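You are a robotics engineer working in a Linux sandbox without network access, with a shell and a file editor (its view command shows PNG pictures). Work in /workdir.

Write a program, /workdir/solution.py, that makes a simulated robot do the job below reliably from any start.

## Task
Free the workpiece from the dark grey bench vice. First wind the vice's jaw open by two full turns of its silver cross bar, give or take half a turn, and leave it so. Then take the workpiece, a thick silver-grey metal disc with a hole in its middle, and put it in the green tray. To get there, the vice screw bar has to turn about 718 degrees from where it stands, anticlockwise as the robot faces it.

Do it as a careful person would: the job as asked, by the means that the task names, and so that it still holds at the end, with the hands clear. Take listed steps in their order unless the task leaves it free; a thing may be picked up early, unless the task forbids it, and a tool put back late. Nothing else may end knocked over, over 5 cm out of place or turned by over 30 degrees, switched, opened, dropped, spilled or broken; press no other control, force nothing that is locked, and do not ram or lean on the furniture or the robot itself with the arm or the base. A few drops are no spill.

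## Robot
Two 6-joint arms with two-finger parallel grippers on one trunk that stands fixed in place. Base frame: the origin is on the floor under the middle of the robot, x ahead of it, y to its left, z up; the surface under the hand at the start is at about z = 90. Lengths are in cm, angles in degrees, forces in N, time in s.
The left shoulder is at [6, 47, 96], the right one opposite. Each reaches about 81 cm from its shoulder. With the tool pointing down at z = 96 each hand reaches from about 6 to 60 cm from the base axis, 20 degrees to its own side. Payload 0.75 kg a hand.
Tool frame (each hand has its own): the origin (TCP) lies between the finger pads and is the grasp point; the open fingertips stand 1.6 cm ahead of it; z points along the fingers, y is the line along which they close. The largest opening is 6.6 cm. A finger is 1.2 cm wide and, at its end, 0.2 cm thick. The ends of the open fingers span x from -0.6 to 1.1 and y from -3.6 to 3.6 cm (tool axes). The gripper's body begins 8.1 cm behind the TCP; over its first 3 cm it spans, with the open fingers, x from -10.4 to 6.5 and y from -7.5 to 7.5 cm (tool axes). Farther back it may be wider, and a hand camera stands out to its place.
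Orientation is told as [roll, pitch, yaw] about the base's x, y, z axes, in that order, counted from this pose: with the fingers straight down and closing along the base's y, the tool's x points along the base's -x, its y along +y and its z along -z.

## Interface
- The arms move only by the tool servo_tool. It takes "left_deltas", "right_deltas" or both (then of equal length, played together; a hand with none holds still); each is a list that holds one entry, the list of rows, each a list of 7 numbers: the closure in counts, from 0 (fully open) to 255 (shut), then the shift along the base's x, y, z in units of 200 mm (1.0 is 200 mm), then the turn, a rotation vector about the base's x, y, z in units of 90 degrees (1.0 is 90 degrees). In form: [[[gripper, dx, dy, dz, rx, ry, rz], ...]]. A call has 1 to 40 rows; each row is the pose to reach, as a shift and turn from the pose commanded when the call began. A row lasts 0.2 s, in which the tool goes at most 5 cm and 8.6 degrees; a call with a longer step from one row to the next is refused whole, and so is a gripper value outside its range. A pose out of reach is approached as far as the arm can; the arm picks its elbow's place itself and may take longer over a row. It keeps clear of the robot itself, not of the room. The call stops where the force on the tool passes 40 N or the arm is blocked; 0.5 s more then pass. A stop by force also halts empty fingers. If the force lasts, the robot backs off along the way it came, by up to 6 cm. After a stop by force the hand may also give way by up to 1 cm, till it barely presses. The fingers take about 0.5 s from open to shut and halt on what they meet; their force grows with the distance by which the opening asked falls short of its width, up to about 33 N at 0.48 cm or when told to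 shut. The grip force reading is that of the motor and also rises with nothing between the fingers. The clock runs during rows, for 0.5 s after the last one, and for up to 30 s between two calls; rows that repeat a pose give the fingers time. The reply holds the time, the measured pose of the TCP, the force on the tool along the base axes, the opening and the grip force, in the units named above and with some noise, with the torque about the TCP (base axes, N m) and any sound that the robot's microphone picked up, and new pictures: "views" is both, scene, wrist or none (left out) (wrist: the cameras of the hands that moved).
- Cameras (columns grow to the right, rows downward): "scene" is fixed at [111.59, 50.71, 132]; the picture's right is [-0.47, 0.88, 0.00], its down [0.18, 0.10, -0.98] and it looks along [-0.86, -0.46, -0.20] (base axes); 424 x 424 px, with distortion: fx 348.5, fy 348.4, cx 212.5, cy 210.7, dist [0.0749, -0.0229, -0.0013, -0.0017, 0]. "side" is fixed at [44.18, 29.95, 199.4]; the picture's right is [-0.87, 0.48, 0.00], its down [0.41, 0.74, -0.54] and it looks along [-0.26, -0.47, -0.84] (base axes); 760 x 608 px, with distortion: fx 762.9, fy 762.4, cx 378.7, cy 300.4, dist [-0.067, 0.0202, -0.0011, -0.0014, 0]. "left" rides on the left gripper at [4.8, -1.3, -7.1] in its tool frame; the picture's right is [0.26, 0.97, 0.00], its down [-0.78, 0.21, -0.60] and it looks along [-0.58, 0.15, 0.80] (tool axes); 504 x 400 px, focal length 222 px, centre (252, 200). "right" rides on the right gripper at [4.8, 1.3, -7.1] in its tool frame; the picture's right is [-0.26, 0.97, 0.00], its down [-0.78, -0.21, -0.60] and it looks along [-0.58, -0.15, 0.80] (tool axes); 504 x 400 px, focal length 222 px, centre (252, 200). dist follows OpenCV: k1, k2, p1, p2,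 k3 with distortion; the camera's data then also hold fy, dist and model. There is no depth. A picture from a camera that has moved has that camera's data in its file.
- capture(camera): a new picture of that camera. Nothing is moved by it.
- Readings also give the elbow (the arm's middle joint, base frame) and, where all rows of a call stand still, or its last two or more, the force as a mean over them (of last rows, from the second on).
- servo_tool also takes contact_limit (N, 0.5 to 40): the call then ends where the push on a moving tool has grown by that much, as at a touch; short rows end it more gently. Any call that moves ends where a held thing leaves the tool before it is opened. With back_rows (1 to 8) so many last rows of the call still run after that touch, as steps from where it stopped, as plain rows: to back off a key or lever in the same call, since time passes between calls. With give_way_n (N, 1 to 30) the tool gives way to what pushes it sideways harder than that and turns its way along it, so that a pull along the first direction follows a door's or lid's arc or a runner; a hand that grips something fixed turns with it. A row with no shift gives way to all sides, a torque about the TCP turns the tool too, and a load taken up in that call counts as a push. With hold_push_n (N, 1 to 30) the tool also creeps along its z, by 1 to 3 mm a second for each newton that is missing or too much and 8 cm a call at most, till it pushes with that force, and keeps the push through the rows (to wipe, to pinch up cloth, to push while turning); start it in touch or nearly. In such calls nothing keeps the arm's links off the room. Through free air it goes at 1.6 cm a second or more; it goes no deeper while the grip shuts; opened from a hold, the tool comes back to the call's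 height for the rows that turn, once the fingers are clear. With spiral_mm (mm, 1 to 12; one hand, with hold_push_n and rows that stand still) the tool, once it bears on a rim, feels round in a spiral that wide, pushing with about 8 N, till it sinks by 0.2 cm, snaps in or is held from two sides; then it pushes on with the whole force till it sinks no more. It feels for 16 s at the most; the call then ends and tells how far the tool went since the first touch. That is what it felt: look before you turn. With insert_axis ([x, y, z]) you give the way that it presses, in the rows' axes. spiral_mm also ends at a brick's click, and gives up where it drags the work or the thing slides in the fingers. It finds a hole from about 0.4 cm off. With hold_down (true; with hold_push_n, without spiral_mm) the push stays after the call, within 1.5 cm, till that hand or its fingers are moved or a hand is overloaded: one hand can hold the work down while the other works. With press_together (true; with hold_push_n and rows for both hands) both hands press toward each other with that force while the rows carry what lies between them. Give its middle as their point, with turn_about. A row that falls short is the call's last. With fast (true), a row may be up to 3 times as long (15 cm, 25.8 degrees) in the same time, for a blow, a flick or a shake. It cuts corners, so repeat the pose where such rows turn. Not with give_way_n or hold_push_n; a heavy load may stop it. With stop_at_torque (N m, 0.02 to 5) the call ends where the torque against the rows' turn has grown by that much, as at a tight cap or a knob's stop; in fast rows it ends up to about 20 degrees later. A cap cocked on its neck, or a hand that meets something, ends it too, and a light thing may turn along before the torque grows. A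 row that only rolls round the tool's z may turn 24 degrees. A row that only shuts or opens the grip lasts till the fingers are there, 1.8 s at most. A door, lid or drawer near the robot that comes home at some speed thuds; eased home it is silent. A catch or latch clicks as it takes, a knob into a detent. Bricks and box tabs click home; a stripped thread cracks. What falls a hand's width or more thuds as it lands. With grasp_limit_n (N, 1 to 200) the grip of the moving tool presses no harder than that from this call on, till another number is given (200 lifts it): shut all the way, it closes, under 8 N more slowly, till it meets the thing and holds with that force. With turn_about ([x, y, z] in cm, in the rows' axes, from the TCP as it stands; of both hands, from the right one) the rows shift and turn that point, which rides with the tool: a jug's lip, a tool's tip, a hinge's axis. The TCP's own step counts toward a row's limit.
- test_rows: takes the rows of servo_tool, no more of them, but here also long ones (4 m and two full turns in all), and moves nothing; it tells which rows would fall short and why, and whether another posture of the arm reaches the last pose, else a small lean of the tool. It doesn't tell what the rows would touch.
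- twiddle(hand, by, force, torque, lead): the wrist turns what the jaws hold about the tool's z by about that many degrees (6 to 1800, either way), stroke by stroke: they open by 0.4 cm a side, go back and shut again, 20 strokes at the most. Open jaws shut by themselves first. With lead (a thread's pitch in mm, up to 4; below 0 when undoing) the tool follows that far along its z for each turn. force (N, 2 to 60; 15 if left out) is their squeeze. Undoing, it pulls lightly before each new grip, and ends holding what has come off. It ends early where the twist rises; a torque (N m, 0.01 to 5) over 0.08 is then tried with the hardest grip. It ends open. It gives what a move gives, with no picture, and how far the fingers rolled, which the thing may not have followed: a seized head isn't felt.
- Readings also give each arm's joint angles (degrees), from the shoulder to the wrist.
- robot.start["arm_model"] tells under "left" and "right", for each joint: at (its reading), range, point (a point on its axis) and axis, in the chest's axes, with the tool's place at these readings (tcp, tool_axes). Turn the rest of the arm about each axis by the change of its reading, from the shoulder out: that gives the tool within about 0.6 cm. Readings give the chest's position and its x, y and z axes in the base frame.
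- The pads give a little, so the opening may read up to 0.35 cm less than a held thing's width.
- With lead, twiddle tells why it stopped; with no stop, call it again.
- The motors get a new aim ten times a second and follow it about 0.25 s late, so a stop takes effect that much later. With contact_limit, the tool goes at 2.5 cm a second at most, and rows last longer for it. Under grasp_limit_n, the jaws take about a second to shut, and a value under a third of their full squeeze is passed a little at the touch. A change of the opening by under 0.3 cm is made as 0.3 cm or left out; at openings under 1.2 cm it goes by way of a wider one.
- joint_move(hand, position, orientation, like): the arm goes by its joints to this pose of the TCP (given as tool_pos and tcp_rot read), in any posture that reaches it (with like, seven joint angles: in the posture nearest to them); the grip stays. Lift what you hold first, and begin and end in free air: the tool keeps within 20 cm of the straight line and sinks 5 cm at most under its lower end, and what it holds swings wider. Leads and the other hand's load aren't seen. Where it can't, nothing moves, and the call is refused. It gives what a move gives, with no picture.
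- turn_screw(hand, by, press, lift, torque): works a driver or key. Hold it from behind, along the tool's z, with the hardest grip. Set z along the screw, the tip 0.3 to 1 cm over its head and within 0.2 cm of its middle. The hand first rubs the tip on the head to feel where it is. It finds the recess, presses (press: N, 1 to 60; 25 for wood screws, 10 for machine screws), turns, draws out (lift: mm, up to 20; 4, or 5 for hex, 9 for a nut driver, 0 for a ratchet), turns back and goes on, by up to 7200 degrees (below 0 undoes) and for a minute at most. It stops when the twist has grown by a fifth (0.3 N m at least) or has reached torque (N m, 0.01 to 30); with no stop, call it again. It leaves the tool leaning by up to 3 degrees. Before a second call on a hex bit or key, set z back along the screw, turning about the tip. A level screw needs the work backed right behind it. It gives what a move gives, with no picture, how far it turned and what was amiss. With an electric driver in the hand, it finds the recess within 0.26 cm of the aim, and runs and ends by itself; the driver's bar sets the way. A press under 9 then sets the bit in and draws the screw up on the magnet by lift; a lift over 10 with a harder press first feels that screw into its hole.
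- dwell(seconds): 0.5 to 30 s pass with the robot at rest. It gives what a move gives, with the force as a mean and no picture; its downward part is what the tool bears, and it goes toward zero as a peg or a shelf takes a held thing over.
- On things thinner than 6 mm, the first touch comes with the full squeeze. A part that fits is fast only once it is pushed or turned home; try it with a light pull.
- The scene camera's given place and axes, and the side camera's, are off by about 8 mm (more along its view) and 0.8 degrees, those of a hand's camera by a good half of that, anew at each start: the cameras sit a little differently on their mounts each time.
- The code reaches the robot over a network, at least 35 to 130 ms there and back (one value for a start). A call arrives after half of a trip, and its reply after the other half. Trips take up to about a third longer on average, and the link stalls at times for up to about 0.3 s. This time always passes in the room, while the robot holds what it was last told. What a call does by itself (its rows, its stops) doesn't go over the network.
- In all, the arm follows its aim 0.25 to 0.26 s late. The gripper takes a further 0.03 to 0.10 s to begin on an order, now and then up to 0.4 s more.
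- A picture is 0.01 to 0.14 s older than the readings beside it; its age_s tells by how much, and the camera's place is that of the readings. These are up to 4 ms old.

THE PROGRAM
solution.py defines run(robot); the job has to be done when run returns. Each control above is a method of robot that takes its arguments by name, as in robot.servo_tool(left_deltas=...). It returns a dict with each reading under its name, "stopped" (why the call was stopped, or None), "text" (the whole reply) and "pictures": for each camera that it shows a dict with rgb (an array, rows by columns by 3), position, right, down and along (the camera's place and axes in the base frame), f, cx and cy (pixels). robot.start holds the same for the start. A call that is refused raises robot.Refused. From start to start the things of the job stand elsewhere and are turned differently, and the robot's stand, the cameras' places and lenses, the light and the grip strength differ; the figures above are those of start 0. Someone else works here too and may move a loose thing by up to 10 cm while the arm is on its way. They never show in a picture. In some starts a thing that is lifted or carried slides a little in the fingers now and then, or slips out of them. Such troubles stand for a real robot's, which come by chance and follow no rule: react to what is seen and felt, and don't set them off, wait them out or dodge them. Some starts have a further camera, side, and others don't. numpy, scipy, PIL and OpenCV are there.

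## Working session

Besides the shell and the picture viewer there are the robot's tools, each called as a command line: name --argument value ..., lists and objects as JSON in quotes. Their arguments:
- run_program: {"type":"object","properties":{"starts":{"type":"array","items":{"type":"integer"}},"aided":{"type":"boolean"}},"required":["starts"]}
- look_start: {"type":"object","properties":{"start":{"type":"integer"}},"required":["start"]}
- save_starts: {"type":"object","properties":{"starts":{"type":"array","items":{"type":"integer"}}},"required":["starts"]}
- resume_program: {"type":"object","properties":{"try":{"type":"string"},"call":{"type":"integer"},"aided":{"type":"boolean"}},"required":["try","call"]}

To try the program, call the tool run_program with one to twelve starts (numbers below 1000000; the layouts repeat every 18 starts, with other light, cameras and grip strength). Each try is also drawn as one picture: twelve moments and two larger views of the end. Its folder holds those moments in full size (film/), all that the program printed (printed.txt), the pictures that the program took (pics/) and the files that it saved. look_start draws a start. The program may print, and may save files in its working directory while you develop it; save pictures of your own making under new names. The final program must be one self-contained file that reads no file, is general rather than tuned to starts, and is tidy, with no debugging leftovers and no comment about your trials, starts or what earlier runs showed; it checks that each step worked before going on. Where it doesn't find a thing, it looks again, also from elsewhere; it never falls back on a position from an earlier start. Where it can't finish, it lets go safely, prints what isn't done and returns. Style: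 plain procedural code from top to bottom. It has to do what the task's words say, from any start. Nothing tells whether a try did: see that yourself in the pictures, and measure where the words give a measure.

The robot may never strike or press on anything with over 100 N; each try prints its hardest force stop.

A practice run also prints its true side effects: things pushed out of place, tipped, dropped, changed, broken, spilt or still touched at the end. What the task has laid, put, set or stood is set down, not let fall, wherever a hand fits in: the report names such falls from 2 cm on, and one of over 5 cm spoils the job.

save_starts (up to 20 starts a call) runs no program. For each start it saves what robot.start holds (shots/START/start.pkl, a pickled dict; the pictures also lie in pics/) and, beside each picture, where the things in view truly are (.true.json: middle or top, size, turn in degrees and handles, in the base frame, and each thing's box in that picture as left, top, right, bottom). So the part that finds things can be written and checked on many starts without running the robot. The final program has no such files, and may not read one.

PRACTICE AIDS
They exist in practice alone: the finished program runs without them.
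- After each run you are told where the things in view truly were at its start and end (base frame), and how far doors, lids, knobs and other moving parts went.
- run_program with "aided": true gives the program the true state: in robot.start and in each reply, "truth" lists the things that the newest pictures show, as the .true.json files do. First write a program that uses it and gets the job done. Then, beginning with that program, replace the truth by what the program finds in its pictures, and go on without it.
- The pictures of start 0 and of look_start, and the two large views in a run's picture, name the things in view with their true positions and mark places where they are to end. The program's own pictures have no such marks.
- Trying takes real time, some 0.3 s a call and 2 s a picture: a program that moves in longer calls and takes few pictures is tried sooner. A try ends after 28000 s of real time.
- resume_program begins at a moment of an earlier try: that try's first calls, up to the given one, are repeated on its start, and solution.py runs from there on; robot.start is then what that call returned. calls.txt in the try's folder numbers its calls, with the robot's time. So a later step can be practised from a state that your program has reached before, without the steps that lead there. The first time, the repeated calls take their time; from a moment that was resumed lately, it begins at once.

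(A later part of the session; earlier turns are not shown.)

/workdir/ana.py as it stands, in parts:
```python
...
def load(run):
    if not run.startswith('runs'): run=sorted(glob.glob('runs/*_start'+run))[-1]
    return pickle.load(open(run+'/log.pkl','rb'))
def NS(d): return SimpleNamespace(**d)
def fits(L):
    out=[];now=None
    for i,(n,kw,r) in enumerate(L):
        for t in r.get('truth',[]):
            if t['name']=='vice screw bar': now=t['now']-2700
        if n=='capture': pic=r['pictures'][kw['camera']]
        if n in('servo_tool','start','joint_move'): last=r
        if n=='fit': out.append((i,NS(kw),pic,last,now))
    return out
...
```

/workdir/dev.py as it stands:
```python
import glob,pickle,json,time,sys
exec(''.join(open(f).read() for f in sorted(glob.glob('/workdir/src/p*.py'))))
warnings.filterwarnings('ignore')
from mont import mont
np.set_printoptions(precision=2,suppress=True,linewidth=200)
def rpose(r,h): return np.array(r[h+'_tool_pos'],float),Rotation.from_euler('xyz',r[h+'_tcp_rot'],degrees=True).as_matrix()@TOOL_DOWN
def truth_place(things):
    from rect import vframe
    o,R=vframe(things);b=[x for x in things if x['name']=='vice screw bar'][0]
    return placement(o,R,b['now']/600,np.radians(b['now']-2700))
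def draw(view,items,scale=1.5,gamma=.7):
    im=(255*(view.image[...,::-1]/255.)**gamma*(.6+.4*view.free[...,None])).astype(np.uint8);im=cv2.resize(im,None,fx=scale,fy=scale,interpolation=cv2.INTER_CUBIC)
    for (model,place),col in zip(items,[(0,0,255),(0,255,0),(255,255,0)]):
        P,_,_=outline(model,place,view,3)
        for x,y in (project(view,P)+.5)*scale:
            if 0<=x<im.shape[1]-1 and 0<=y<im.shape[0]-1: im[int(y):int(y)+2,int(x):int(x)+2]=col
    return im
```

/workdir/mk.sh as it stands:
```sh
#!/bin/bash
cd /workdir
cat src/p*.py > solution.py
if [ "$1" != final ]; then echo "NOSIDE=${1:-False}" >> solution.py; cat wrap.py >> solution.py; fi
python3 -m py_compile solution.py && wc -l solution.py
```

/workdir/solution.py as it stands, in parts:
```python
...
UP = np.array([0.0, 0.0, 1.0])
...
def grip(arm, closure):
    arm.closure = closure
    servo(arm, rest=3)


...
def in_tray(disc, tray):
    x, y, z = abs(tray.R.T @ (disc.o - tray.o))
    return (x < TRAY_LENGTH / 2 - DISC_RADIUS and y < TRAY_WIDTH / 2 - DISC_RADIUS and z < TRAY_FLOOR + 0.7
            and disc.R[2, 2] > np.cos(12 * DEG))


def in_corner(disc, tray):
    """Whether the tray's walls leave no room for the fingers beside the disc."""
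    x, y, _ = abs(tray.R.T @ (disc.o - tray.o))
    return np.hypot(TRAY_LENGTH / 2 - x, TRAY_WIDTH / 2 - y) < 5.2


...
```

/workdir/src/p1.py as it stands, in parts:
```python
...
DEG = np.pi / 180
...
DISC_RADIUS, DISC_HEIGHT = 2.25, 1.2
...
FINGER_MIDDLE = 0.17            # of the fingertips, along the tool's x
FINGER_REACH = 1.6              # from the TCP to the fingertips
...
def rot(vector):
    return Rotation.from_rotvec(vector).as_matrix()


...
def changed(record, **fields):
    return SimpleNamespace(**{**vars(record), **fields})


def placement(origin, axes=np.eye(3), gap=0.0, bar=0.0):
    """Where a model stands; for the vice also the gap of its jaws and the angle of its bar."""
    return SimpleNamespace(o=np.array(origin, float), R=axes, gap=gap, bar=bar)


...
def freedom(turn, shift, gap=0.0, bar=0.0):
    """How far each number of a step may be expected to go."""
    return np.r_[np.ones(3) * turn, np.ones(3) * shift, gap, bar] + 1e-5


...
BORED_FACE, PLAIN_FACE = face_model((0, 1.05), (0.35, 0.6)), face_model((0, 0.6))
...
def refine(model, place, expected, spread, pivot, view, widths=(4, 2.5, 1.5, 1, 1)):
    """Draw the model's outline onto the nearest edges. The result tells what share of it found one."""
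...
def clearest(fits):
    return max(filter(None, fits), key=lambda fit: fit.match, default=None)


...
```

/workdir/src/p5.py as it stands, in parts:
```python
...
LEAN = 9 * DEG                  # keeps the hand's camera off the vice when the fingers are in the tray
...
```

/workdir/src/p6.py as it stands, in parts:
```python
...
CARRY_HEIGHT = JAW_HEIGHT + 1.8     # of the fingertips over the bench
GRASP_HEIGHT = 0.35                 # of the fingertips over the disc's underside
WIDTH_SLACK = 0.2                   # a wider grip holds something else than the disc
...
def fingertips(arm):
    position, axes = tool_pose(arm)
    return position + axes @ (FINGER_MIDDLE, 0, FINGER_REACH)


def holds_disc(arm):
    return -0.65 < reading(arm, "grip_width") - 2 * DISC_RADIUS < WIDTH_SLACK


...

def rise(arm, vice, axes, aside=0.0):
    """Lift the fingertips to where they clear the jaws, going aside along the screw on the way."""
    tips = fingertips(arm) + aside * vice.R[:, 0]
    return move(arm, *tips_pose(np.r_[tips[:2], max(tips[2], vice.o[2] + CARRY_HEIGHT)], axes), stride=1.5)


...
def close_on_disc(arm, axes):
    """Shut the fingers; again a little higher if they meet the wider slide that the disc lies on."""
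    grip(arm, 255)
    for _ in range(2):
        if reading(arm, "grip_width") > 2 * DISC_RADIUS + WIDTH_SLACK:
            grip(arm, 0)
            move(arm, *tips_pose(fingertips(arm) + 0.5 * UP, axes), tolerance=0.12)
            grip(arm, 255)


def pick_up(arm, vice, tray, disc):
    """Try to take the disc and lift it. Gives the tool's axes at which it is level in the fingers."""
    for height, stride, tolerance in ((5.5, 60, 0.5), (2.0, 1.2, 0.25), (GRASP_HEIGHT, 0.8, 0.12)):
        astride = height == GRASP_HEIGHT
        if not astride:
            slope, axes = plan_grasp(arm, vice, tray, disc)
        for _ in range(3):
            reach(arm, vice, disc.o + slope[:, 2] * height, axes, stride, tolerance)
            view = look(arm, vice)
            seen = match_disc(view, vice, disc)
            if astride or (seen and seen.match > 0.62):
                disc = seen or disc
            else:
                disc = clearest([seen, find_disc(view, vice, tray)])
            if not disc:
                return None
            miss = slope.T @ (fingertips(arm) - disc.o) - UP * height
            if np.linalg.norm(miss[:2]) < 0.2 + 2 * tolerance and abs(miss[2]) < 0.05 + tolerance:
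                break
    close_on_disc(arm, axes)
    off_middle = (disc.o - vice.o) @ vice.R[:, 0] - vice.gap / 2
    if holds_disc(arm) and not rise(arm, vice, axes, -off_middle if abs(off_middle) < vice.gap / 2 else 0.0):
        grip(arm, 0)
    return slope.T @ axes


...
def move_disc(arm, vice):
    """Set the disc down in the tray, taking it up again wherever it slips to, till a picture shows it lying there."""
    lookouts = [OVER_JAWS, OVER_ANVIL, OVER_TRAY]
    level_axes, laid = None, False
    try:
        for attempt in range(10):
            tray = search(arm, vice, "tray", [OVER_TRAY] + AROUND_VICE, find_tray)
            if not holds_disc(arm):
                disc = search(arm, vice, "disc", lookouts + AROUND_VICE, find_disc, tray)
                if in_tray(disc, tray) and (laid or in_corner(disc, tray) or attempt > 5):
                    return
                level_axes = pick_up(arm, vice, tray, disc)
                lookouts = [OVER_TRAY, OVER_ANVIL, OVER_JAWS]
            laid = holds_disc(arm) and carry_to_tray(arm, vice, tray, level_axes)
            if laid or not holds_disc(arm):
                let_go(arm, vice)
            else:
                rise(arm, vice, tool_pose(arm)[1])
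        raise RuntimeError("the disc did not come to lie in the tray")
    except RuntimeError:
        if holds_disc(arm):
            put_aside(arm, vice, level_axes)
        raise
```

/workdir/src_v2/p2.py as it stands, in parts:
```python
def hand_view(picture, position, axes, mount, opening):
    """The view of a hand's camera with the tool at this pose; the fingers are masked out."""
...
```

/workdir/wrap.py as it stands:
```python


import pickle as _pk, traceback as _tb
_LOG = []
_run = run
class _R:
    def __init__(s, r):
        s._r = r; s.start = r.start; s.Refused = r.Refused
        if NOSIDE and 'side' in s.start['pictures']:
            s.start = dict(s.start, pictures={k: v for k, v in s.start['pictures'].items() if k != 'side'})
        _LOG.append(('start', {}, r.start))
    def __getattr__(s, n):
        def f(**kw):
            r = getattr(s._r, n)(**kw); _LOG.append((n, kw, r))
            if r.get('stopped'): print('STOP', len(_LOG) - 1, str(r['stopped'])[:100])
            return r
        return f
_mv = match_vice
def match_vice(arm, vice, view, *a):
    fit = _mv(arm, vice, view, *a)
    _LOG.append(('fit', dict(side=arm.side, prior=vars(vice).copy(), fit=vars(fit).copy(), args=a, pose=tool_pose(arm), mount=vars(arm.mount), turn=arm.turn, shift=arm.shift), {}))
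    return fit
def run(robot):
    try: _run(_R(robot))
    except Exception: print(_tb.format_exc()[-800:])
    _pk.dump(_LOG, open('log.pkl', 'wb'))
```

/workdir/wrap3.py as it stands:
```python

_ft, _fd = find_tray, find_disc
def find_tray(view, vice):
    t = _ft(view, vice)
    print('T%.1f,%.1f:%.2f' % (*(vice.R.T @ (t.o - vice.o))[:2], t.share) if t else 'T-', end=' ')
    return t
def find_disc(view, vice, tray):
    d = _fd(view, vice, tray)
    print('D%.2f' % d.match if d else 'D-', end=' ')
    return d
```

run_program --starts '[401,402,403,404,405,406,407,408,409,410,411,412]'

```text
start 401: the program ran to its end; ended at 255 s after 200 calls; force stops 0; side effects: none; picture: runs/018_start401/film.png
truly, at the start (base frame, cm): vice screw bar middle [26.1, -7.8, 95.8], turned to 2701.7 degrees (shut 0.0, open 4680.0); seal carrier middle [32.6, -14.9, 99.3], turned -135.0 degrees; green weighing tray middle [46.0, -29.0, 90.8], turned -135.0 degrees; vice jaw middle [31.7, -13.3, 97.3], slid to 4.5 (shut 0.0, open 8.0); ink pad middle [54.8, -44.2, 90.8], turned -135.0 degrees
truly, at the end (base frame, cm): vice screw bar middle [25.3, -6.9, 95.8], turned to 3420.6 degrees (shut 0.0, open 4680.0); seal carrier middle [46.1, -29.9, 91.0], turned -129.0 degrees; green weighing tray middle [46.0, -29.0, 90.8], turned -135.0 degrees; ink pad middle [54.8, -44.2, 90.8], turned -135.0 degrees; vice jaw middle [30.9, -12.5, 97.3], slid to 5.7 (shut 0.0, open 8.0); rubber stamp middle [65.1, -55.2, 93.9], turned -125.0 degrees
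truly, parts that move: vice screw bar turns from 0 (shut) to 4680 (open) degrees: 2701.7 at the start, 2701.7 to 3420.6 on the way, 3420.6 at the end; vice jaw slides from 0 (shut) to 80 (open) mm: 45 at the start, 45 to 57 on the way, 57 at the end
The bar has turned by 719 degrees, the jaw by 1.21 cm.
T-16.9,0.7:0.92 D0.76 T-16.9,0.7:0.42 T-17.0,0.6:0.48 T-17.2,1.2:0.47 T-17.0,1.0:0.67 D0.88 The disc lies in the tray.

start 402: the program ran to its end; ended at 405 s after 338 calls; force stops 0; side effects: none; picture: runs/018_start402/film.png
truly, at the start (base frame, cm): vice screw bar middle [19.1, -14.8, 95.8], turned to 2701.7 degrees (shut 0.0, open 4680.0); seal carrier middle [25.5, -22.0, 99.3], turned -135.0 degrees; green weighing tray middle [38.9, -36.1, 90.8], turned -135.0 degrees; vice jaw middle [24.6, -20.4, 97.3], slid to 4.5 (shut 0.0, open 8.0); ink pad middle [47.7, -51.2, 90.8], turned -135.0 degrees
truly, at the end (base frame, cm): vice screw bar middle [18.2, -14.0, 95.8], turned to 3420.6 degrees (shut 0.0, open 4680.0); seal carrier middle [39.4, -36.8, 91.0], turned -144.0 degrees; green weighing tray middle [38.9, -36.0, 90.8], turned -135.0 degrees; ink pad middle [47.7, -51.2, 90.8], turned -135.0 degrees; vice jaw middle [23.8, -19.6, 97.3], slid to 5.7 (shut 0.0, open 8.0); rubber stamp middle [58.0, -62.2, 93.9], turned -125.0 degrees; job card middle [61.5, -44.5, 90.0], turned -131.0 degrees
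truly, parts that move: vice screw bar turns from 0 (shut) to 4680 (open) degrees: 2701.7 at the start, 2701.7 to 3420.6 on the way, 3420.6 at the end; vice jaw slides from 0 (shut) to 80 (open) mm: 45 at the start, 45 to 57 on the way, 57 at the end
The bar has turned by 719 degrees, the jaw by 1.19 cm.
T-16.9,0.8:0.94 D0.78 STOP 212 stopped in row 1 (right hand): the held thing left the tool; the commanded pose is now the measured 
T-16.8,0.8:0.92 D- D- D0.76 STOP 251 stopped in row 1 (right hand): the held thing left the tool; the commanded pose is now the measured 
T-16.8,0.9:0.93 D- D- D0.80 STOP 285 stopped in row 1 (right hand): the held thing left the tool; the commanded pose is now the measured 
T-16.8,1.0:0.93 D- D- D0.80 STOP 318 stopped in row 1 (right hand): the held thing left the tool; the commanded pose is now the measured 
T-16.9,0.8:0.92 D- D- D0.79 STOP 354 stopped in row 1 (right hand): the held thing left the tool; the commanded pose is now the measured 
T-16.9,1.0:0.93 D- D- D0.82 T-16.9,1.1:0.40 T-16.9,1.0:0.45 T-16.9,1.2:0.45 T-17.1,0.9:0.68 D0.92 The disc lies in the tray.

start 403: the program ran to its end; ended at 247 s after 201 calls; force stops 0; side effects: none; picture: runs/018_start403/film.png
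truly, at the start (base frame, cm): vice screw bar middle [22.6, -11.3, 95.8], turned to 2701.7 degrees (shut 0.0, open 4680.0); seal carrier middle [29.1, -18.5, 99.3], turned -135.0 degrees; green weighing tray middle [42.4, -32.5, 90.8], turned -135.0 degrees; vice jaw middle [28.2, -16.9, 97.3], slid to 4.5 (shut 0.0, open 8.0); ink pad middle [51.3, -47.7, 90.8], turned -135.0 degrees; job card middle [65.1, -41.0, 90.0], turned -131.0 degrees; rubber stamp middle [61.5, -58.7, 93.9], turned -125.0 degrees
truly, at the end (base frame, cm): vice screw bar middle [21.8, -10.4, 95.8], turned to 3420.5 degrees (shut 0.0, open 4680.0); seal carrier middle [42.8, -33.3, 91.0], turned -134.0 degrees; green weighing tray middle [42.4, -32.5, 90.8], turned -135.0 degrees; ink pad middle [51.3, -47.7, 90.8], turned -135.0 degrees; vice jaw middle [27.3, -16.0, 97.3], slid to 5.7 (shut 0.0, open 8.0); rubber stamp middle [61.5, -58.7, 93.9], turned -125.0 degrees; job card middle [65.1, -41.0, 90.0], turned -131.0 degrees
truly, parts that move: vice screw bar turns from 0 (shut) to 4680 (open) degrees: 2701.7 at the start, 2701.7 to 3420.5 on the way, 3420.5 at the end; vice jaw slides from 0 (shut) to 80 (open) mm: 45 at the start, 45 to 57 on the way, 57 at the end
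The bar has turned by 719 degrees, the jaw by 1.20 cm.
T-16.9,0.7:0.92 D0.78 T-17.0,1.1:0.39 T-17.0,0.9:0.47 T-17.2,0.9:0.44 T-16.8,0.9:0.65 D0.94 The disc lies in the tray.

start 404: the program ran to its end; ended at 256 s after 205 calls; force stops 0; side effects: none; picture: runs/018_start404/film.png
truly, at the start (base frame, cm): vice screw bar middle [22.6, -11.3, 95.8], turned to 2701.7 degrees (shut 0.0, open 4680.0); seal carrier middle [29.1, -18.5, 99.3], turned -135.0 degrees; green weighing tray middle [42.4, -32.5, 90.8], turned -135.0 degrees; vice jaw middle [28.2, -16.9, 97.3], slid to 4.5 (shut 0.0, open 8.0); ink pad middle [51.3, -47.7, 90.8], turned -135.0 degrees; job card middle [65.1, -41.0, 90.0], turned -131.0 degrees
truly, at the end (base frame, cm): vice screw bar middle [21.8, -10.4, 95.8], turned to 3420.1 degrees (shut 0.0, open 4680.0); seal carrier middle [42.7, -33.2, 91.0], turned -136.0 degrees; green weighing tray middle [42.4, -32.5, 90.8], turned -135.0 degrees; ink pad middle [51.3, -47.7, 90.8], turned -135.0 degrees; vice jaw middle [27.3, -16.0, 97.3], slid to 5.7 (shut 0.0, open 8.0); rubber stamp middle [61.5, -58.7, 93.9], turned -125.0 degrees; job card middle [65.1, -41.0, 90.0], turned -131.0 degrees
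truly, parts that move: vice screw bar turns from 0 (shut) to 4680 (open) degrees: 2701.7 at the start, 2701.7 to 3420.1 on the way, 3420.1 at the end; vice jaw slides from 0 (shut) to 80 (open) mm: 45 at the start, 45 to 57 on the way, 57 at the end
The bar has turned by 719 degrees, the jaw by 1.19 cm.
T-16.9,0.9:0.91 D0.71 D0.62 T-17.0,0.7:0.40 T-17.2,1.0:0.48 T-17.3,1.0:0.47 T-16.8,1.1:0.66 D0.85 The disc lies in the tray.

start 405: the program ran to its end; ended at 240 s after 206 calls; force stops 0; side effects: none; picture: runs/018_start405/film.png
truly, at the start (base frame, cm): vice screw bar middle [29.7, -11.3, 95.8], turned to 2701.7 degrees (shut 0.0, open 4680.0); seal carrier middle [36.1, -18.5, 99.3], turned -135.0 degrees; green weighing tray middle [49.5, -32.5, 90.8], turned -135.0 degrees; vice jaw middle [35.2, -16.9, 97.3], slid to 4.5 (shut 0.0, open 8.0)
truly, at the end (base frame, cm): vice screw bar middle [28.8, -10.4, 95.8], turned to 3421.6 degrees (shut 0.0, open 4680.0); seal carrier middle [49.7, -32.8, 91.0], turned -166.0 degrees; green weighing tray middle [49.5, -32.5, 90.8], turned -135.0 degrees; vice jaw middle [34.4, -16.0, 97.3], slid to 5.7 (shut 0.0, open 8.0); ink pad middle [58.3, -47.7, 90.8], turned -135.0 degrees
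truly, parts that move: vice screw bar turns from 0 (shut) to 4680 (open) degrees: 2701.7 at the start, 2701.7 to 3421.6 on the way, 3421.6 at the end; vice jaw slides from 0 (shut) to 80 (open) mm: 45 at the start, 45 to 57 on the way, 57 at the end
The bar has turned by 720 degrees, the jaw by 1.21 cm.
T-17.1,1.2:0.88 D0.80 T-16.9,1.2:0.38 T-16.8,1.3:0.50 T-16.5,1.1:0.48 T-17.0,0.9:0.56 D0.93 The disc lies in the tray.

start 406: the program ran to its end; ended at 245 s after 207 calls; force stops 0; side effects: none; picture: runs/018_start406/film.png
truly, at the start (base frame, cm): vice screw bar middle [29.7, -11.3, 95.8], turned to 2701.7 degrees (shut 0.0, open 4680.0); seal carrier middle [36.1, -18.5, 99.3], turned -135.0 degrees; green weighing tray middle [49.5, -32.5, 90.8], turned -135.0 degrees; vice jaw middle [35.2, -16.9, 97.3], slid to 4.5 (shut 0.0, open 8.0); ink pad middle [58.3, -47.7, 90.8], turned -135.0 degrees
truly, at the end (base frame, cm): vice screw bar middle [28.8, -10.4, 95.8], turned to 3420.3 degrees (shut 0.0, open 4680.0); seal carrier middle [49.6, -33.0, 91.0], turned -141.0 degrees; green weighing tray middle [49.5, -32.5, 90.8], turned -135.0 degrees; vice jaw middle [34.4, -16.0, 97.3], slid to 5.7 (shut 0.0, open 8.0); ink pad middle [58.3, -47.7, 90.8], turned -135.0 degrees
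truly, parts that move: vice screw bar turns from 0 (shut) to 4680 (open) degrees: 2701.7 at the start, 2701.7 to 3420.3 on the way, 3420.3 at the end; vice jaw slides from 0 (shut) to 80 (open) mm: 45 at the start, 45 to 57 on the way, 57 at the end
The bar has turned by 719 degrees, the jaw by 1.19 cm.
T-17.2,0.8:0.95 D0.76 T-16.9,0.8:0.46 T-16.9,0.7:0.48 T-16.8,0.7:0.48 T-16.8,1.0:0.68 D0.92 The disc lies in the tray.

start 407: the program ran to its end; ended at 261 s after 209 calls; force stops 0; side effects: none; picture: runs/018_start407/film.png
truly, at the start (base frame, cm): vice screw bar middle [26.1, -14.8, 95.8], turned to 2701.7 degrees (shut 0.0, open 4680.0); seal carrier middle [32.6, -22.0, 99.3], turned -135.0 degrees; green weighing tray middle [46.0, -36.1, 90.8], turned -135.0 degrees; vice jaw middle [31.7, -20.4, 97.3], slid to 4.5 (shut 0.0, open 8.0); ink pad middle [54.8, -51.2, 90.8], turned -135.0 degrees
truly, at the end (base frame, cm): vice screw bar middle [25.3, -14.0, 95.8], turned to 3420.6 degrees (shut 0.0, open 4680.0); seal carrier middle [46.3, -36.7, 91.0], turned -135.0 degrees; green weighing tray middle [46.0, -36.0, 90.8], turned -135.0 degrees; vice jaw middle [30.9, -19.6, 97.3], slid to 5.7 (shut 0.0, open 8.0); ink pad middle [54.8, -51.2, 90.8], turned -135.0 degrees; rubber stamp middle [65.1, -62.2, 93.9], turned -125.0 degrees
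truly, parts that move: vice screw bar turns from 0 (shut) to 4680 (open) degrees: 2701.7 at the start, 2701.7 to 3420.6 on the way, 3420.6 at the end; vice jaw slides from 0 (shut) to 80 (open) mm: 45 at the start, 45 to 57 on the way, 57 at the end
The bar has turned by 719 degrees, the jaw by 1.19 cm.
T-16.8,0.8:0.92 D0.78 T-17.0,1.1:0.44 T-16.9,1.2:0.48 T-17.1,1.1:0.45 T-17.0,1.0:0.68 D0.92 The disc lies in the tray.

start 408: the program ran to its end; ended at 250 s after 198 calls; force stops 0; side effects: none; picture: runs/018_start408/film.png
truly, at the start (base frame, cm): vice screw bar middle [19.1, -14.8, 95.8], turned to 2701.7 degrees (shut 0.0, open 4680.0); seal carrier middle [25.5, -22.0, 99.3], turned -135.0 degrees; green weighing tray middle [38.9, -36.1, 90.8], turned -135.0 degrees; vice jaw middle [24.6, -20.4, 97.3], slid to 4.5 (shut 0.0, open 8.0); ink pad middle [47.7, -51.2, 90.8], turned -135.0 degrees; job card middle [61.5, -44.5, 90.0], turned -131.0 degrees
truly, at the end (base frame, cm): vice screw bar middle [18.2, -14.0, 95.8], turned to 3420.5 degrees (shut 0.0, open 4680.0); seal carrier middle [39.1, -36.9, 91.0], turned -134.0 degrees; green weighing tray middle [38.9, -36.0, 90.8], turned -135.0 degrees; ink pad middle [47.7, -51.2, 90.8], turned -135.0 degrees; vice jaw middle [23.8, -19.6, 97.3], slid to 5.7 (shut 0.0, open 8.0); rubber stamp middle [58.0, -62.2, 93.9], turned -125.0 degrees; job card middle [61.5, -44.5, 90.0], turned -131.0 degrees
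truly, parts that move: vice screw bar turns from 0 (shut) to 4680 (open) degrees: 2701.7 at the start, 2701.7 to 3420.5 on the way, 3420.5 at the end; vice jaw slides from 0 (shut) to 80 (open) mm: 45 at the start, 45 to 57 on the way, 57 at the end
The bar has turned by 719 degrees, the jaw by 1.20 cm.
T-16.8,1.1:0.94 D0.78 T-16.9,1.0:0.43 T-17.0,1.0:0.48 T-17.2,1.0:0.49 T-16.9,0.8:0.70 D0.92 The disc lies in the tray.

start 409: the program ran to its end; ended at 248 s after 197 calls; force stops 0; side effects: none; picture: runs/018_start409/film.png
truly, at the start (base frame, cm): vice screw bar middle [19.1, -0.7, 95.8], turned to 2701.7 degrees (shut 0.0, open 4680.0); seal carrier middle [25.5, -7.9, 99.3], turned -135.0 degrees; green weighing tray middle [38.9, -21.9, 90.8], turned -135.0 degrees; vice jaw middle [24.6, -6.3, 97.3], slid to 4.5 (shut 0.0, open 8.0); ink pad middle [47.7, -37.1, 90.8], turned -135.0 degrees; job card middle [61.5, -30.4, 90.0], turned -131.0 degrees
truly, at the end (base frame, cm): vice screw bar middle [18.2, 0.2, 95.8], turned to 3420.6 degrees (shut 0.0, open 4680.0); seal carrier middle [39.0, -22.8, 91.0], turned -136.0 degrees; green weighing tray middle [38.9, -21.9, 90.8], turned -135.0 degrees; ink pad middle [47.7, -37.1, 90.8], turned -135.0 degrees; rubber stamp middle [58.0, -48.1, 93.9], turned -125.0 degrees; kitchen scale tare button middle [35.3, -81.2, 97.9], slid to -0.0 (shut 0.0, open 0.2); job card middle [61.5, -30.4, 90.0], turned -131.0 degrees
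truly, parts that move: vice screw bar turns from 0 (shut) to 4680 (open) degrees: 2701.7 at the start, 2701.7 to 3420.6 on the way, 3420.6 at the end; vice jaw slides from 0 (shut) to 80 (open) mm: 45 at the start, 45 to 57 on the way, 57 at the end; kitchen scale tare button slides from 0 (shut) to 2 (open) mm: -0 at the start, -0 to -0 on the way, -0 at the end
The bar has turned by 719 degrees, the jaw by 1.19 cm.
T-17.0,0.9:0.91 D0.75 T-16.9,1.0:0.55 T-17.0,1.1:0.53 T-16.8,1.2:0.50 T-16.8,0.9:0.67 D0.91 The disc lies in the tray.

start 410: the program ran to its end; ended at 245 s after 206 calls; force stops 0; side effects: none; picture: runs/018_start410/film.png
truly, at the start (base frame, cm): vice screw bar middle [22.6, -11.3, 95.8], turned to 2701.7 degrees (shut 0.0, open 4680.0); seal carrier middle [29.1, -18.5, 99.3], turned -135.0 degrees; green weighing tray middle [42.4, -32.5, 90.8], turned -135.0 degrees; ink pad middle [51.2, -47.7, 90.8], turned -135.0 degrees; vice jaw middle [28.2, -16.9, 97.3], slid to 4.5 (shut 0.0, open 8.0); rubber stamp middle [61.5, -58.7, 93.9], turned -125.0 degrees; job card middle [65.1, -41.0, 90.0], turned -131.0 degrees
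truly, at the end (base frame, cm): vice screw bar middle [21.8, -10.4, 95.8], turned to 3420.6 degrees (shut 0.0, open 4680.0); seal carrier middle [42.7, -32.8, 91.0], turned -136.0 degrees; green weighing tray middle [42.4, -32.5, 90.8], turned -135.0 degrees; ink pad middle [51.2, -47.7, 90.8], turned -135.0 degrees; vice jaw middle [27.3, -16.0, 97.3], slid to 5.7 (shut 0.0, open 8.0); rubber stamp middle [61.5, -58.7, 93.9], turned -125.0 degrees; job card middle [65.1, -41.0, 90.0], turned -131.0 degrees
truly, parts that move: vice screw bar turns from 0 (shut) to 4680 (open) degrees: 2701.7 at the start, 2701.7 to 3420.6 on the way, 3420.6 at the end; vice jaw slides from 0 (shut) to 80 (open) mm: 45 at the start, 45 to 57 on the way, 57 at the end
The bar has turned by 719 degrees, the jaw by 1.22 cm.
T-17.0,1.0:0.91 D0.75 T-17.2,1.0:0.52 T-16.9,0.9:0.56 T-16.7,0.9:0.50 T-17.0,1.1:0.65 D0.91 The disc lies in the tray.

start 411: the program ran to its end; ended at 278 s after 238 calls; force stops 0; side effects: none; picture: runs/018_start411/film.png
truly, at the start (base frame, cm): vice screw bar middle [29.7, -11.3, 95.8], turned to 2701.7 degrees (shut 0.0, open 4680.0); seal carrier middle [36.1, -18.5, 99.3], turned -135.0 degrees; green weighing tray middle [49.5, -32.5, 90.8], turned -135.0 degrees; vice jaw middle [35.2, -16.9, 97.3], slid to 4.5 (shut 0.0, open 8.0); ink pad middle [58.3, -47.7, 90.8], turned -135.0 degrees
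truly, at the end (base frame, cm): vice screw bar middle [28.8, -10.4, 95.8], turned to 3420.5 degrees (shut 0.0, open 4680.0); seal carrier middle [49.8, -33.1, 91.0], turned -131.0 degrees; green weighing tray middle [49.5, -32.5, 90.8], turned -135.0 degrees; vice jaw middle [34.4, -16.0, 97.3], slid to 5.7 (shut 0.0, open 8.0); ink pad middle [58.3, -47.7, 90.8], turned -135.0 degrees
truly, parts that move: vice screw bar turns from 0 (shut) to 4680 (open) degrees: 2701.7 at the start, 2701.7 to 3420.5 on the way, 3420.5 at the end; vice jaw slides from 0 (shut) to 80 (open) mm: 45 at the start, 45 to 57 on the way, 57 at the end
The bar has turned by 719 degrees, the jaw by 1.16 cm.
T-16.8,1.0:0.92 D0.73 STOP 231 stopped in row 1 (right hand): the held thing left the tool; the commanded pose is now the measured 
T-16.9,0.6:0.91 D- D0.84 T-16.9,0.8:0.53 T-16.7,0.7:0.54 T-16.8,0.4:0.50 T-16.7,1.0:0.67 D0.90 The disc lies in the tray.

start 412: the program ran to its end; ended at 243 s after 206 calls; force stops 0; side effects: none; picture: runs/018_start412/film.png
truly, at the start (base frame, cm): vice screw bar middle [26.1, -14.8, 95.8], turned to 2701.7 degrees (shut 0.0, open 4680.0); seal carrier middle [32.6, -22.0, 99.3], turned -135.0 degrees; green weighing tray middle [46.0, -36.1, 90.8], turned -135.0 degrees; vice jaw middle [31.7, -20.4, 97.3], slid to 4.5 (shut 0.0, open 8.0); ink pad middle [54.8, -51.2, 90.8], turned -135.0 degrees
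truly, at the end (base frame, cm): vice screw bar middle [25.3, -14.0, 95.8], turned to 3420.5 degrees (shut 0.0, open 4680.0); seal carrier middle [46.3, -36.7, 91.0], turned -136.0 degrees; green weighing tray middle [46.0, -36.0, 90.8], turned -135.0 degrees; vice jaw middle [30.9, -19.5, 97.3], slid to 5.7 (shut 0.0, open 8.0); ink pad middle [54.8, -51.2, 90.8], turned -135.0 degrees; rubber stamp middle [65.1, -62.2, 93.9], turned -125.0 degrees
truly, parts that move: vice screw bar turns from 0 (shut) to 4680 (open) degrees: 2701.7 at the start, 2701.7 to 3420.5 on the way, 3420.5 at the end; vice jaw slides from 0 (shut) to 80 (open) mm: 45 at the start, 45 to 57 on the way, 57 at the end
The bar has turned by 719 degrees, the jaw by 1.20 cm.
T-17.1,0.9:0.95 D0.75 T-17.2,1.0:0.36 T-17.1,1.0:0.48 T-17.0,1.2:0.47 T-17.0,1.1:0.68 D0.89 The disc lies in the tray.
```

```bash
cd /workdir && cat > t29.py <<'E'
from ana import *
for run in sorted(glob.glob('runs/0*')):
    if int(run[5:8])<13: continue
    L=load(run);F=fits(L);prevc=0
    for i,(n,kw,r) in enumerate(L):
        if n!='servo_tool' or 'right_deltas' not in kw: continue
        c=kw['right_deltas'][0][-1][0]
        if c==255 and prevc!=255:
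            k=[f for f in F if f[0]<i][-1][1];f=NS(k.fit);p,R=k.pose;tip=f.R.T@(p+R@(FINGER_MIDDLE,0,FINGER_REACH)-f.o)
            Rl=f.R.T@R
            seq=[x[2] for x in L[i:i+14] if x[0]=='servo_tool']
            out=[];slip=False
            for x in seq[:7]:
                out.append(f"{x['right_tool_pos'][2]-r['right_tool_pos'][2]:.1f}:{x['right_grip_width']:.2f}")
                if x['stopped']: slip=True;out.append(f"dt{x['t']-r['t']:.1f}");break
            print(run[5:8],run.split('start')[1],'SLIP' if slip else '    ','tip',tip.round(2),'roll %.0f'%(np.arcsin(Rl[2,1])/DEG),'f',r['right_gripper_force'],*out[:6])
        prevc=c
E
python3 t29.py
```

```text
013 200      tip [3.46 0.49 8.87] roll -0 f 24.5 0.0:4.53 0.6:4.53 2.3:4.53 3.6:4.53 5.2:4.53 5.8:4.53
013 201      tip [3.49 0.47 8.97] roll -0 f 23.2 0.0:4.52 0.4:4.52 1.9:4.52 4.1:4.52 5.3:4.52 6.0:4.52
013 202      tip [3.45 0.58 8.88] roll 0 f 32.8 0.0:4.52 0.7:4.52 2.5:4.52 3.9:4.52 5.3:4.52 5.6:4.52
013 203      tip [3.38 0.53 8.94] roll -0 f 32.9 0.0:4.50 0.5:4.50 2.4:4.50 3.8:4.50 5.1:4.50 5.4:4.50
013 204      tip [3.45 0.43 8.86] roll 0 f 26.2 0.0:4.52 0.7:4.52 2.4:4.52 3.7:4.52 5.4:4.52 5.8:4.52
013 205      tip [3.37 0.45 8.85] roll -0 f 33.1 0.0:4.52 0.4:4.52 2.5:4.52 3.7:4.52 5.4:4.52 5.7:4.52
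013 206      tip [3.41 0.4  8.81] roll 1 f 21.8 0.0:4.56 0.8:4.56 2.5:4.56 3.7:4.56 5.0:4.56 5.5:4.56
013 207      tip [3.38 0.55 8.85] roll 0 f 29.3 0.0:4.52 0.9:4.52 2.6:4.52 3.7:4.52 5.1:4.52 5.0:4.52
013 207      tip [-9.85 -0.25  9.78] roll 0 f 28.9 0.0:4.50 1.2:4.50 3.2:4.50 4.9:4.50 4.5:4.50 4.9:4.50
013 208      tip [3.31 0.51 8.97] roll 0 f 28.9 0.0:4.51 0.9:4.51 2.3:4.51 3.8:4.51 4.9:4.51 5.8:4.51
013 209 SLIP tip [3.8  0.4  8.98] roll 0 f 25.8 0.0:4.80 0.1:4.80 1.1:4.78 dt2.0
013 210      tip [3.44 0.68 8.76] roll -0 f 25.0 0.0:4.53 0.7:4.53 2.2:4.53 4.1:4.53 5.3:4.53 5.9:4.53
013 211      tip [3.11 0.65 9.27] roll -0 f 32.8 0.0:4.46 0.6:4.46 2.3:4.46 3.5:4.46 4.7:4.46 5.4:4.46
013 211 SLIP tip [-24.27   0.54   0.91] roll -2 f 33.0 0.0:4.50 0.5:4.50 2.2:3.60 2.6:0.00 dt2.8
013 211      tip [-24.7    0.34   0.4 ] roll -0 f 33.1 0.0:4.50 0.6:4.50 1.8:4.50 4.2:4.50 5.5:4.50 6.9:4.50
014 209      tip [3.41 0.56 9.07] roll -0 f 25.9 0.0:4.52 0.5:4.52 2.3:4.52 3.5:4.52 5.2:4.52 6.1:4.52
014 300      tip [3.47 0.49 8.93] roll 0 f 32.5 0.0:4.52 0.5:4.52 2.3:4.52 3.8:4.52 5.3:4.52 5.9:4.52
014 301      tip [3.5  0.55 8.77] roll 0 f 33.3 0.0:4.51 0.8:4.51 2.4:4.51 3.3:4.51 5.6:4.51 6.0:4.51
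014 302      tip [3.32 0.44 8.9 ] roll -0 f 23.0 0.0:4.54 0.7:4.54 2.4:4.54 3.4:4.54 5.4:4.54 6.0:4.54
014 303      tip [3.38 0.53 8.76] roll 0 f 33.4 0.0:4.52 0.8:4.52 2.8:4.52 4.0:4.52 5.1:4.52 5.6:4.52
014 304      tip [3.46 0.44 8.91] roll 0 f 23.1 0.0:4.52 0.6:4.52 2.2:4.52 3.6:4.52 5.1:4.52 5.9:4.52
014 305      tip [3.43 0.51 8.83] roll 0 f 31.4 0.0:4.52 0.8:4.52 2.1:4.52 4.0:4.52 5.5:4.52 5.8:4.52
014 306      tip [3.39 0.48 8.98] roll 0 f 21.1 0.0:4.54 0.5:4.54 2.5:4.54 3.8:4.54 5.4:4.54 6.3:4.54
014 307      tip [3.41 0.5  8.91] roll 0 f 33.8 0.0:4.52 0.6:4.52 2.5:4.48 3.3:4.48 5.4:4.48 6.1:4.48
014 308      tip [3.39 0.57 8.89] roll 0 f 21.5 0.0:4.52 0.9:4.52 2.8:4.52 3.5:4.52 5.1:4.52 5.2:4.52
014 309      tip [3.46 0.42 8.83] roll 0 f 21.0 0.0:4.52 0.5:4.52 2.3:4.55 3.7:4.55 5.7:4.55 6.0:4.55
014 310      tip [3.36 0.56 8.76] roll 0 f 32.9 0.0:4.52 1.0:4.52 2.6:4.52 3.4:4.52 5.5:4.52 6.0:4.52
015 303      tip [3.38 0.66 8.77] roll -0 f 33.0 0.0:4.52 1.0:4.52 2.4:4.52 3.6:4.52 5.0:4.52 5.6:4.52
015 309      tip [3.34 0.34 8.92] roll 0 f 20.5 0.0:4.55 0.7:4.55 2.5:4.55 3.4:4.55 5.6:4.55 5.9:4.55
015 311      tip [3.36 0.41 8.81] roll -0 f 32.9 0.0:4.52 0.7:4.52 2.4:4.52 3.6:4.52 5.1:4.52 5.4:4.52
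015 312      tip [3.44 0.51 8.86] roll 0 f 30.2 0.0:4.51 0.8:4.51 2.4:4.51 3.6:4.51 5.3:4.51 6.2:4.51
015 313 SLIP tip [3.37 0.45 8.92] roll 0 f 26.4 0.0:4.51 0.7:4.51 2.4:4.51 3.6:0.00 dt3.3
015 313 SLIP tip [3.15 0.43 8.88] roll -0 f 25.2 0.0:4.51 0.6:4.51 2.4:3.56 2.5:0.00 dt2.6
015 313      tip [3.16 0.52 8.88] roll 0 f 25.3 0.0:4.51 0.6:4.51 2.4:4.51 3.8:4.51 5.1:4.51 5.4:4.51
015 314      tip [3.45 0.52 8.74] roll 0 f 33.6 0.0:4.52 0.6:4.52 2.0:4.52 4.1:4.52 5.4:4.52 5.7:4.52
015 315      tip [3.3  0.58 8.71] roll -0 f 26.5 0.0:4.52 1.1:4.52 2.8:4.52 3.6:4.52 5.2:4.52 5.4:4.52
015 316      tip [3.36 0.38 8.77] roll -0 f 31.2 0.0:4.52 0.9:4.52 2.1:4.52 4.0:4.52 5.0:4.52 6.2:4.52
015 317      tip [3.39 0.54 8.9 ] roll -0 f 24.5 0.0:4.53 0.6:4.53 2.2:4.53 3.9:4.53 5.6:4.53 6.4:4.53
015 318      tip [3.44 0.47 8.92] roll 0 f 32.7 0.0:4.52 0.5:4.52 2.5:4.52 3.8:4.52 5.3:4.52 5.8:4.52
015 319      tip [3.4  0.51 8.84] roll 0 f 22.4 0.0:4.54 0.7:4.54 2.4:4.54 3.9:4.54 4.8:4.54 5.5:4.54
015 320      tip [3.4  0.57 8.71] roll 0 f 29.4 0.0:4.53 0.9:4.53 2.5:4.53 3.5:4.53 5.5:4.53 5.9:4.53
016 301      tip [3.44 0.45 8.94] roll 0 f 33.1 0.0:4.77 0.0:6.59 0.1:6.59 0.5:6.59 0.6:6.59 0.6:4.51
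016 301      tip [3.44 0.45 8.94] roll 0 f 33.0 0.0:4.51 1.1:4.51 2.3:4.51 3.7:4.51 5.8:4.51 5.5:4.51
016 303      tip [3.41 0.44 8.92] roll -0 f 33.2 0.0:4.79 -0.0:6.60 -0.0:6.60 0.6:6.60 0.6:6.60 0.6:4.52
016 303 SLIP tip [3.41 0.44 8.92] roll -0 f 33.1 0.0:4.52 0.9:4.52 2.6:4.52 4.2:4.52 5.5:4.52 5.6:0.00
016 303 SLIP tip [-1.88 -0.93 12.72] roll 0 f 32.2 0.0:4.49 1.5:4.49 1.6:0.00 dt2.9
016 303      tip [-4.49 -0.41 11.19] roll -1 f 32.7 0.0:4.49 1.2:4.49 3.4:4.49 3.2:4.49 3.1:4.49 4.2:4.49
017 304 SLIP tip [3.42 0.51 8.9 ] roll 0 f 22.8 0.0:4.52 0.7:4.52 2.2:4.62 3.1:0.00 dt2.9
018 401      tip [3.42 0.53 8.78] roll 0 f 22.3 0.0:4.51 0.7:4.51 2.6:4.51 3.9:4.51 5.1:4.51 5.7:4.51
018 402 SLIP tip [3.44 0.45 8.99] roll 0 f 32.9 0.0:4.51 0.5:4.51 2.2:4.61 2.6:0.00 dt2.7
018 402 SLIP tip [3.17 0.51 8.89] roll 0 f 32.7 0.0:4.51 1.0:4.51 2.4:4.51 3.6:4.51 5.3:4.54 5.6:0.00
018 402 SLIP tip [2.91 0.57 8.86] roll 0 f 33.0 0.0:4.48 0.6:4.48 2.5:4.48 3.8:4.48 5.5:0.00 dt3.9
018 402 SLIP tip [2.78 0.54 8.8 ] roll 0 f 33.3 0.0:4.51 0.9:4.51 2.2:4.51 4.2:0.00 dt3.1
018 402 SLIP tip [2.8  0.49 9.02] roll 0 f 33.1 0.0:4.48 0.9:4.48 2.5:4.48 3.5:4.48 5.2:4.58 5.3:0.00
018 402      tip [ 2.64 -2.11  8.75] roll 0 f 33.0 0.0:4.48 0.8:4.48 2.3:4.48 3.9:4.48 5.5:4.48 5.7:4.48
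018 403      tip [3.51 0.48 8.87] roll 0 f 31.5 0.0:4.51 0.8:4.51 2.3:4.51 3.8:4.51 5.2:4.51 5.6:4.51
018 404      tip [3.36 0.47 9.  ] roll -0 f 32.6 0.0:4.52 0.5:4.52 2.3:4.52 3.4:4.52 5.3:4.52 5.6:4.52
018 405      tip [3.32 0.38 8.82] roll 0 f 25.1 0.0:4.52 1.1:4.52 2.5:4.52 3.9:4.52 5.2:4.52 5.0:4.52
018 406      tip [3.36 0.43 8.82] roll 0 f 33.0 0.0:4.51 0.9:4.62 2.2:4.48 3.9:4.48 5.5:4.48 6.2:4.48
018 407      tip [3.41 0.49 9.01] roll 0 f 20.6 0.0:4.52 0.7:4.52 2.4:4.52 3.8:4.52 5.0:4.52 5.9:4.52
018 408      tip [3.43 0.56 8.94] roll -0 f 19.9 0.0:4.54 0.7:4.54 2.2:4.54 3.8:4.54 5.3:4.54 5.6:4.54
018 409      tip [3.53 0.55 8.97] roll 0 f 20.2 0.0:4.52 0.7:4.52 2.6:4.52 3.8:4.52 5.0:4.52 4.8:4.52
018 410      tip [3.41 0.55 8.95] roll -0 f 33.3 0.0:4.51 1.0:4.51 2.6:4.51 3.9:4.51 5.2:4.51 5.5:4.51
018 411 SLIP tip [3.53 0.42 8.79] roll -0 f 33.0 0.0:4.51 1.0:4.51 2.6:4.51 4.0:4.51 5.2:4.51 5.9:4.62
018 411      tip [-2.13  0.8  12.74] roll 1 f 33.0 0.0:4.51 0.4:4.51 2.0:4.51 2.0:4.51 1.8:4.51 1.3:4.51
018 412      tip [3.45 0.55 8.9 ] roll -0 f 33.2 0.0:4.50 0.6:4.50 2.4:4.50 3.4:4.50 5.4:4.50 6.2:4.50
```

```bash
cd /workdir && cat > t30.py <<'E'
from ana import *
for run in sorted(glob.glob('runs/0*')):
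    if int(run[5:8])<14: continue
    L=load(run);F=fits(L);out=[]
    m=NS([f[1] for f in F if f[1].side=='right'][-1].mount);last=None
    for i,(n,kw,r) in enumerate(L):
        if n=='servo_tool': last=r
        if n=='capture' and kw['camera']=='right' and last and 4<last['right_grip_width']<4.7:
            v=hand_view(r['pictures']['right'],np.zeros(3),np.eye(3),m,last['right_grip_width'])
            R0=np.diag([1.,-1,-1])@rot([0,LEAN,0])
            e=placement([FINGER_MIDDLE,0,FINGER_REACH+.35],R0)
            f=clearest(refine(BORED_FACE,changed(e,o=e.o+(0,0,d)),changed(e,o=e.o+(0,0,d)),freedom(8*DEG,.5),e.o,v) for d in(-.3,.2,.7))
            top=f.o+f.R[:,2]*DISC_HEIGHT
            out.append(f'{FINGER_REACH-top[2]:.2f}({f.match:.1f})')
    print(run[5:8],run.split('start')[1],*out[:4],end=' | ' if int(run[-1])%2 else '\n')
E
python3 t30.py
```

```text
014 209 0.74(0.6) 0.80(0.7) 0.80(0.6) | 014 300 0.84(0.6) 0.93(0.7) 0.95(0.7)
014 301 0.93(0.6) 0.93(0.7) 0.95(0.7) | 014 302 0.84(0.6) 0.82(0.7) 0.88(0.7)
014 303 0.99(0.6) 0.96(0.7) 0.96(0.7) | 014 304 0.82(0.6) 0.86(0.7) 0.88(0.6)
014 305 0.93(0.6) 0.84(0.7) 0.94(0.6) | 014 306 0.90(0.6) 0.83(0.6) 0.91(0.6)
014 307 0.83(0.6) 0.80(0.7) 0.76(0.6) | 014 308 0.84(0.6) 0.71(0.7) 0.65(0.6)
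014 309 0.88(0.7) 0.91(0.7) 0.88(0.7) | 014 310 0.97(0.6) 0.99(0.6) 0.97(0.6)
015 303 0.88(0.6) 0.89(0.7) 0.87(0.7) | 015 309 0.89(0.7) 0.90(0.7) 0.89(0.7) | 015 311 0.96(0.6) 0.94(0.7) 0.94(0.7) | 015 312 0.87(0.7) 0.84(0.7) 0.83(0.7)
015 313 0.80(0.6) 0.83(0.7) 0.77(0.7) | 015 314 1.00(0.6) 1.00(0.7) 0.97(0.6)
015 315 1.02(0.6) 1.00(0.7) 0.94(0.7) | 015 316 0.92(0.6) 0.93(0.7) 0.88(0.6)
015 317 0.96(0.6) 1.04(0.6) 1.14(0.6) | 015 318 0.74(0.6) 0.82(0.7) 0.87(0.7)
015 319 0.87(0.6) 0.90(0.7) 0.95(0.7) | 015 320 0.96(0.6) 1.00(0.7) 0.98(0.7)
016 301 1.19(0.6) 1.13(0.6) 1.10(0.6) 1.11(0.7) | 016 303 0.82(0.4) 0.65(0.3) 0.85(0.3) | 017 301 | 017 304
018 401 0.99(0.6) 1.04(0.7) 0.97(0.7) | 018 402 0.99(0.6) 0.96(0.6) 1.07(0.7)
018 403 0.85(0.6) 0.85(0.7) 0.90(0.7) | 018 404 0.81(0.6) 0.81(0.7) 0.78(0.7)
018 405 1.00(0.6) 0.98(0.7) 1.01(0.7) | 018 406 0.15(0.6) 0.21(0.7) 0.22(0.7)
018 407 0.81(0.6) 0.75(0.7) 0.87(0.6) | 018 408 0.78(0.6) 0.85(0.7) 0.89(0.7)
018 409 0.83(0.6) 0.83(0.7) 0.89(0.7) | 018 410 0.72(0.6) 0.70(0.7) 0.69(0.7)
018 411 0.75(0.6) 0.79(0.7) 0.78(0.7) | 018 412 0.85(0.6) 0.92(0.7) 0.96(0.6)
```

```bash
cd /workdir && python3 - <<'E'
def sub(f,a,b):
    s=open(f).read();assert s.count(a)==1,(f,a,s.count(a));open(f,'w').write(s.replace(a,b))
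f='src/p6.py'
sub(f,'GRASP_HEIGHT = 0.35 ','GRASP_HEIGHT = 0.15 ')
sub(f,'fingertips(arm) + 0.5 * UP, axes)','fingertips(arm) + 0.35 * UP, axes)')
sub(f,'''def rise(arm, vice, axes, aside=0.0):
    """Lift the fingertips to where they clear the jaws, going aside along the screw on the way."""
    tips = fingertips(arm) + aside * vice.R[:, 0]
''','''def rise(arm, vice, axes, aside=np.zeros(3)):
    """Lift the fingertips to where they clear the jaws, going aside by so much on the way."""
    tips = fingertips(arm) + aside
''')
sub(f,'''    off_middle = (disc.o - vice.o) @ vice.R[:, 0] - vice.gap / 2
    if holds_disc(arm) and not rise(arm, vice, axes, -off_middle if abs(off_middle) < vice.gap / 2 else 0.0):
        grip(arm, 0)
''','''    to_middle = (vice.o + vice.R[:, 0] * vice.gap / 2 - disc.o) * (1, 1, 0)
    between_jaws = np.linalg.norm(to_middle) < vice.gap / 2
    if holds_disc(arm) and not rise(arm, vice, axes, to_middle * between_jaws):
        grip(arm, 0)
''')
sub(f,'''    level_axes, laid = None, False
    try:
        for attempt in range(10):
''','''    level_axes, laid, seen_in_tray = None, False, 0
    try:
        for _ in range(20):
''')
sub(f,'''                if in_tray(disc, tray) and (laid or in_corner(disc, tray) or attempt > 5):
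                    return
''','''                seen_in_tray += in_tray(disc, tray)
                if in_tray(disc, tray) and (laid or in_corner(disc, tray) or seen_in_tray > 3):
                    return
''')
E
./mk.sh True && cat wrap3.py >> solution.py
```

```text
1070 solution.py
```

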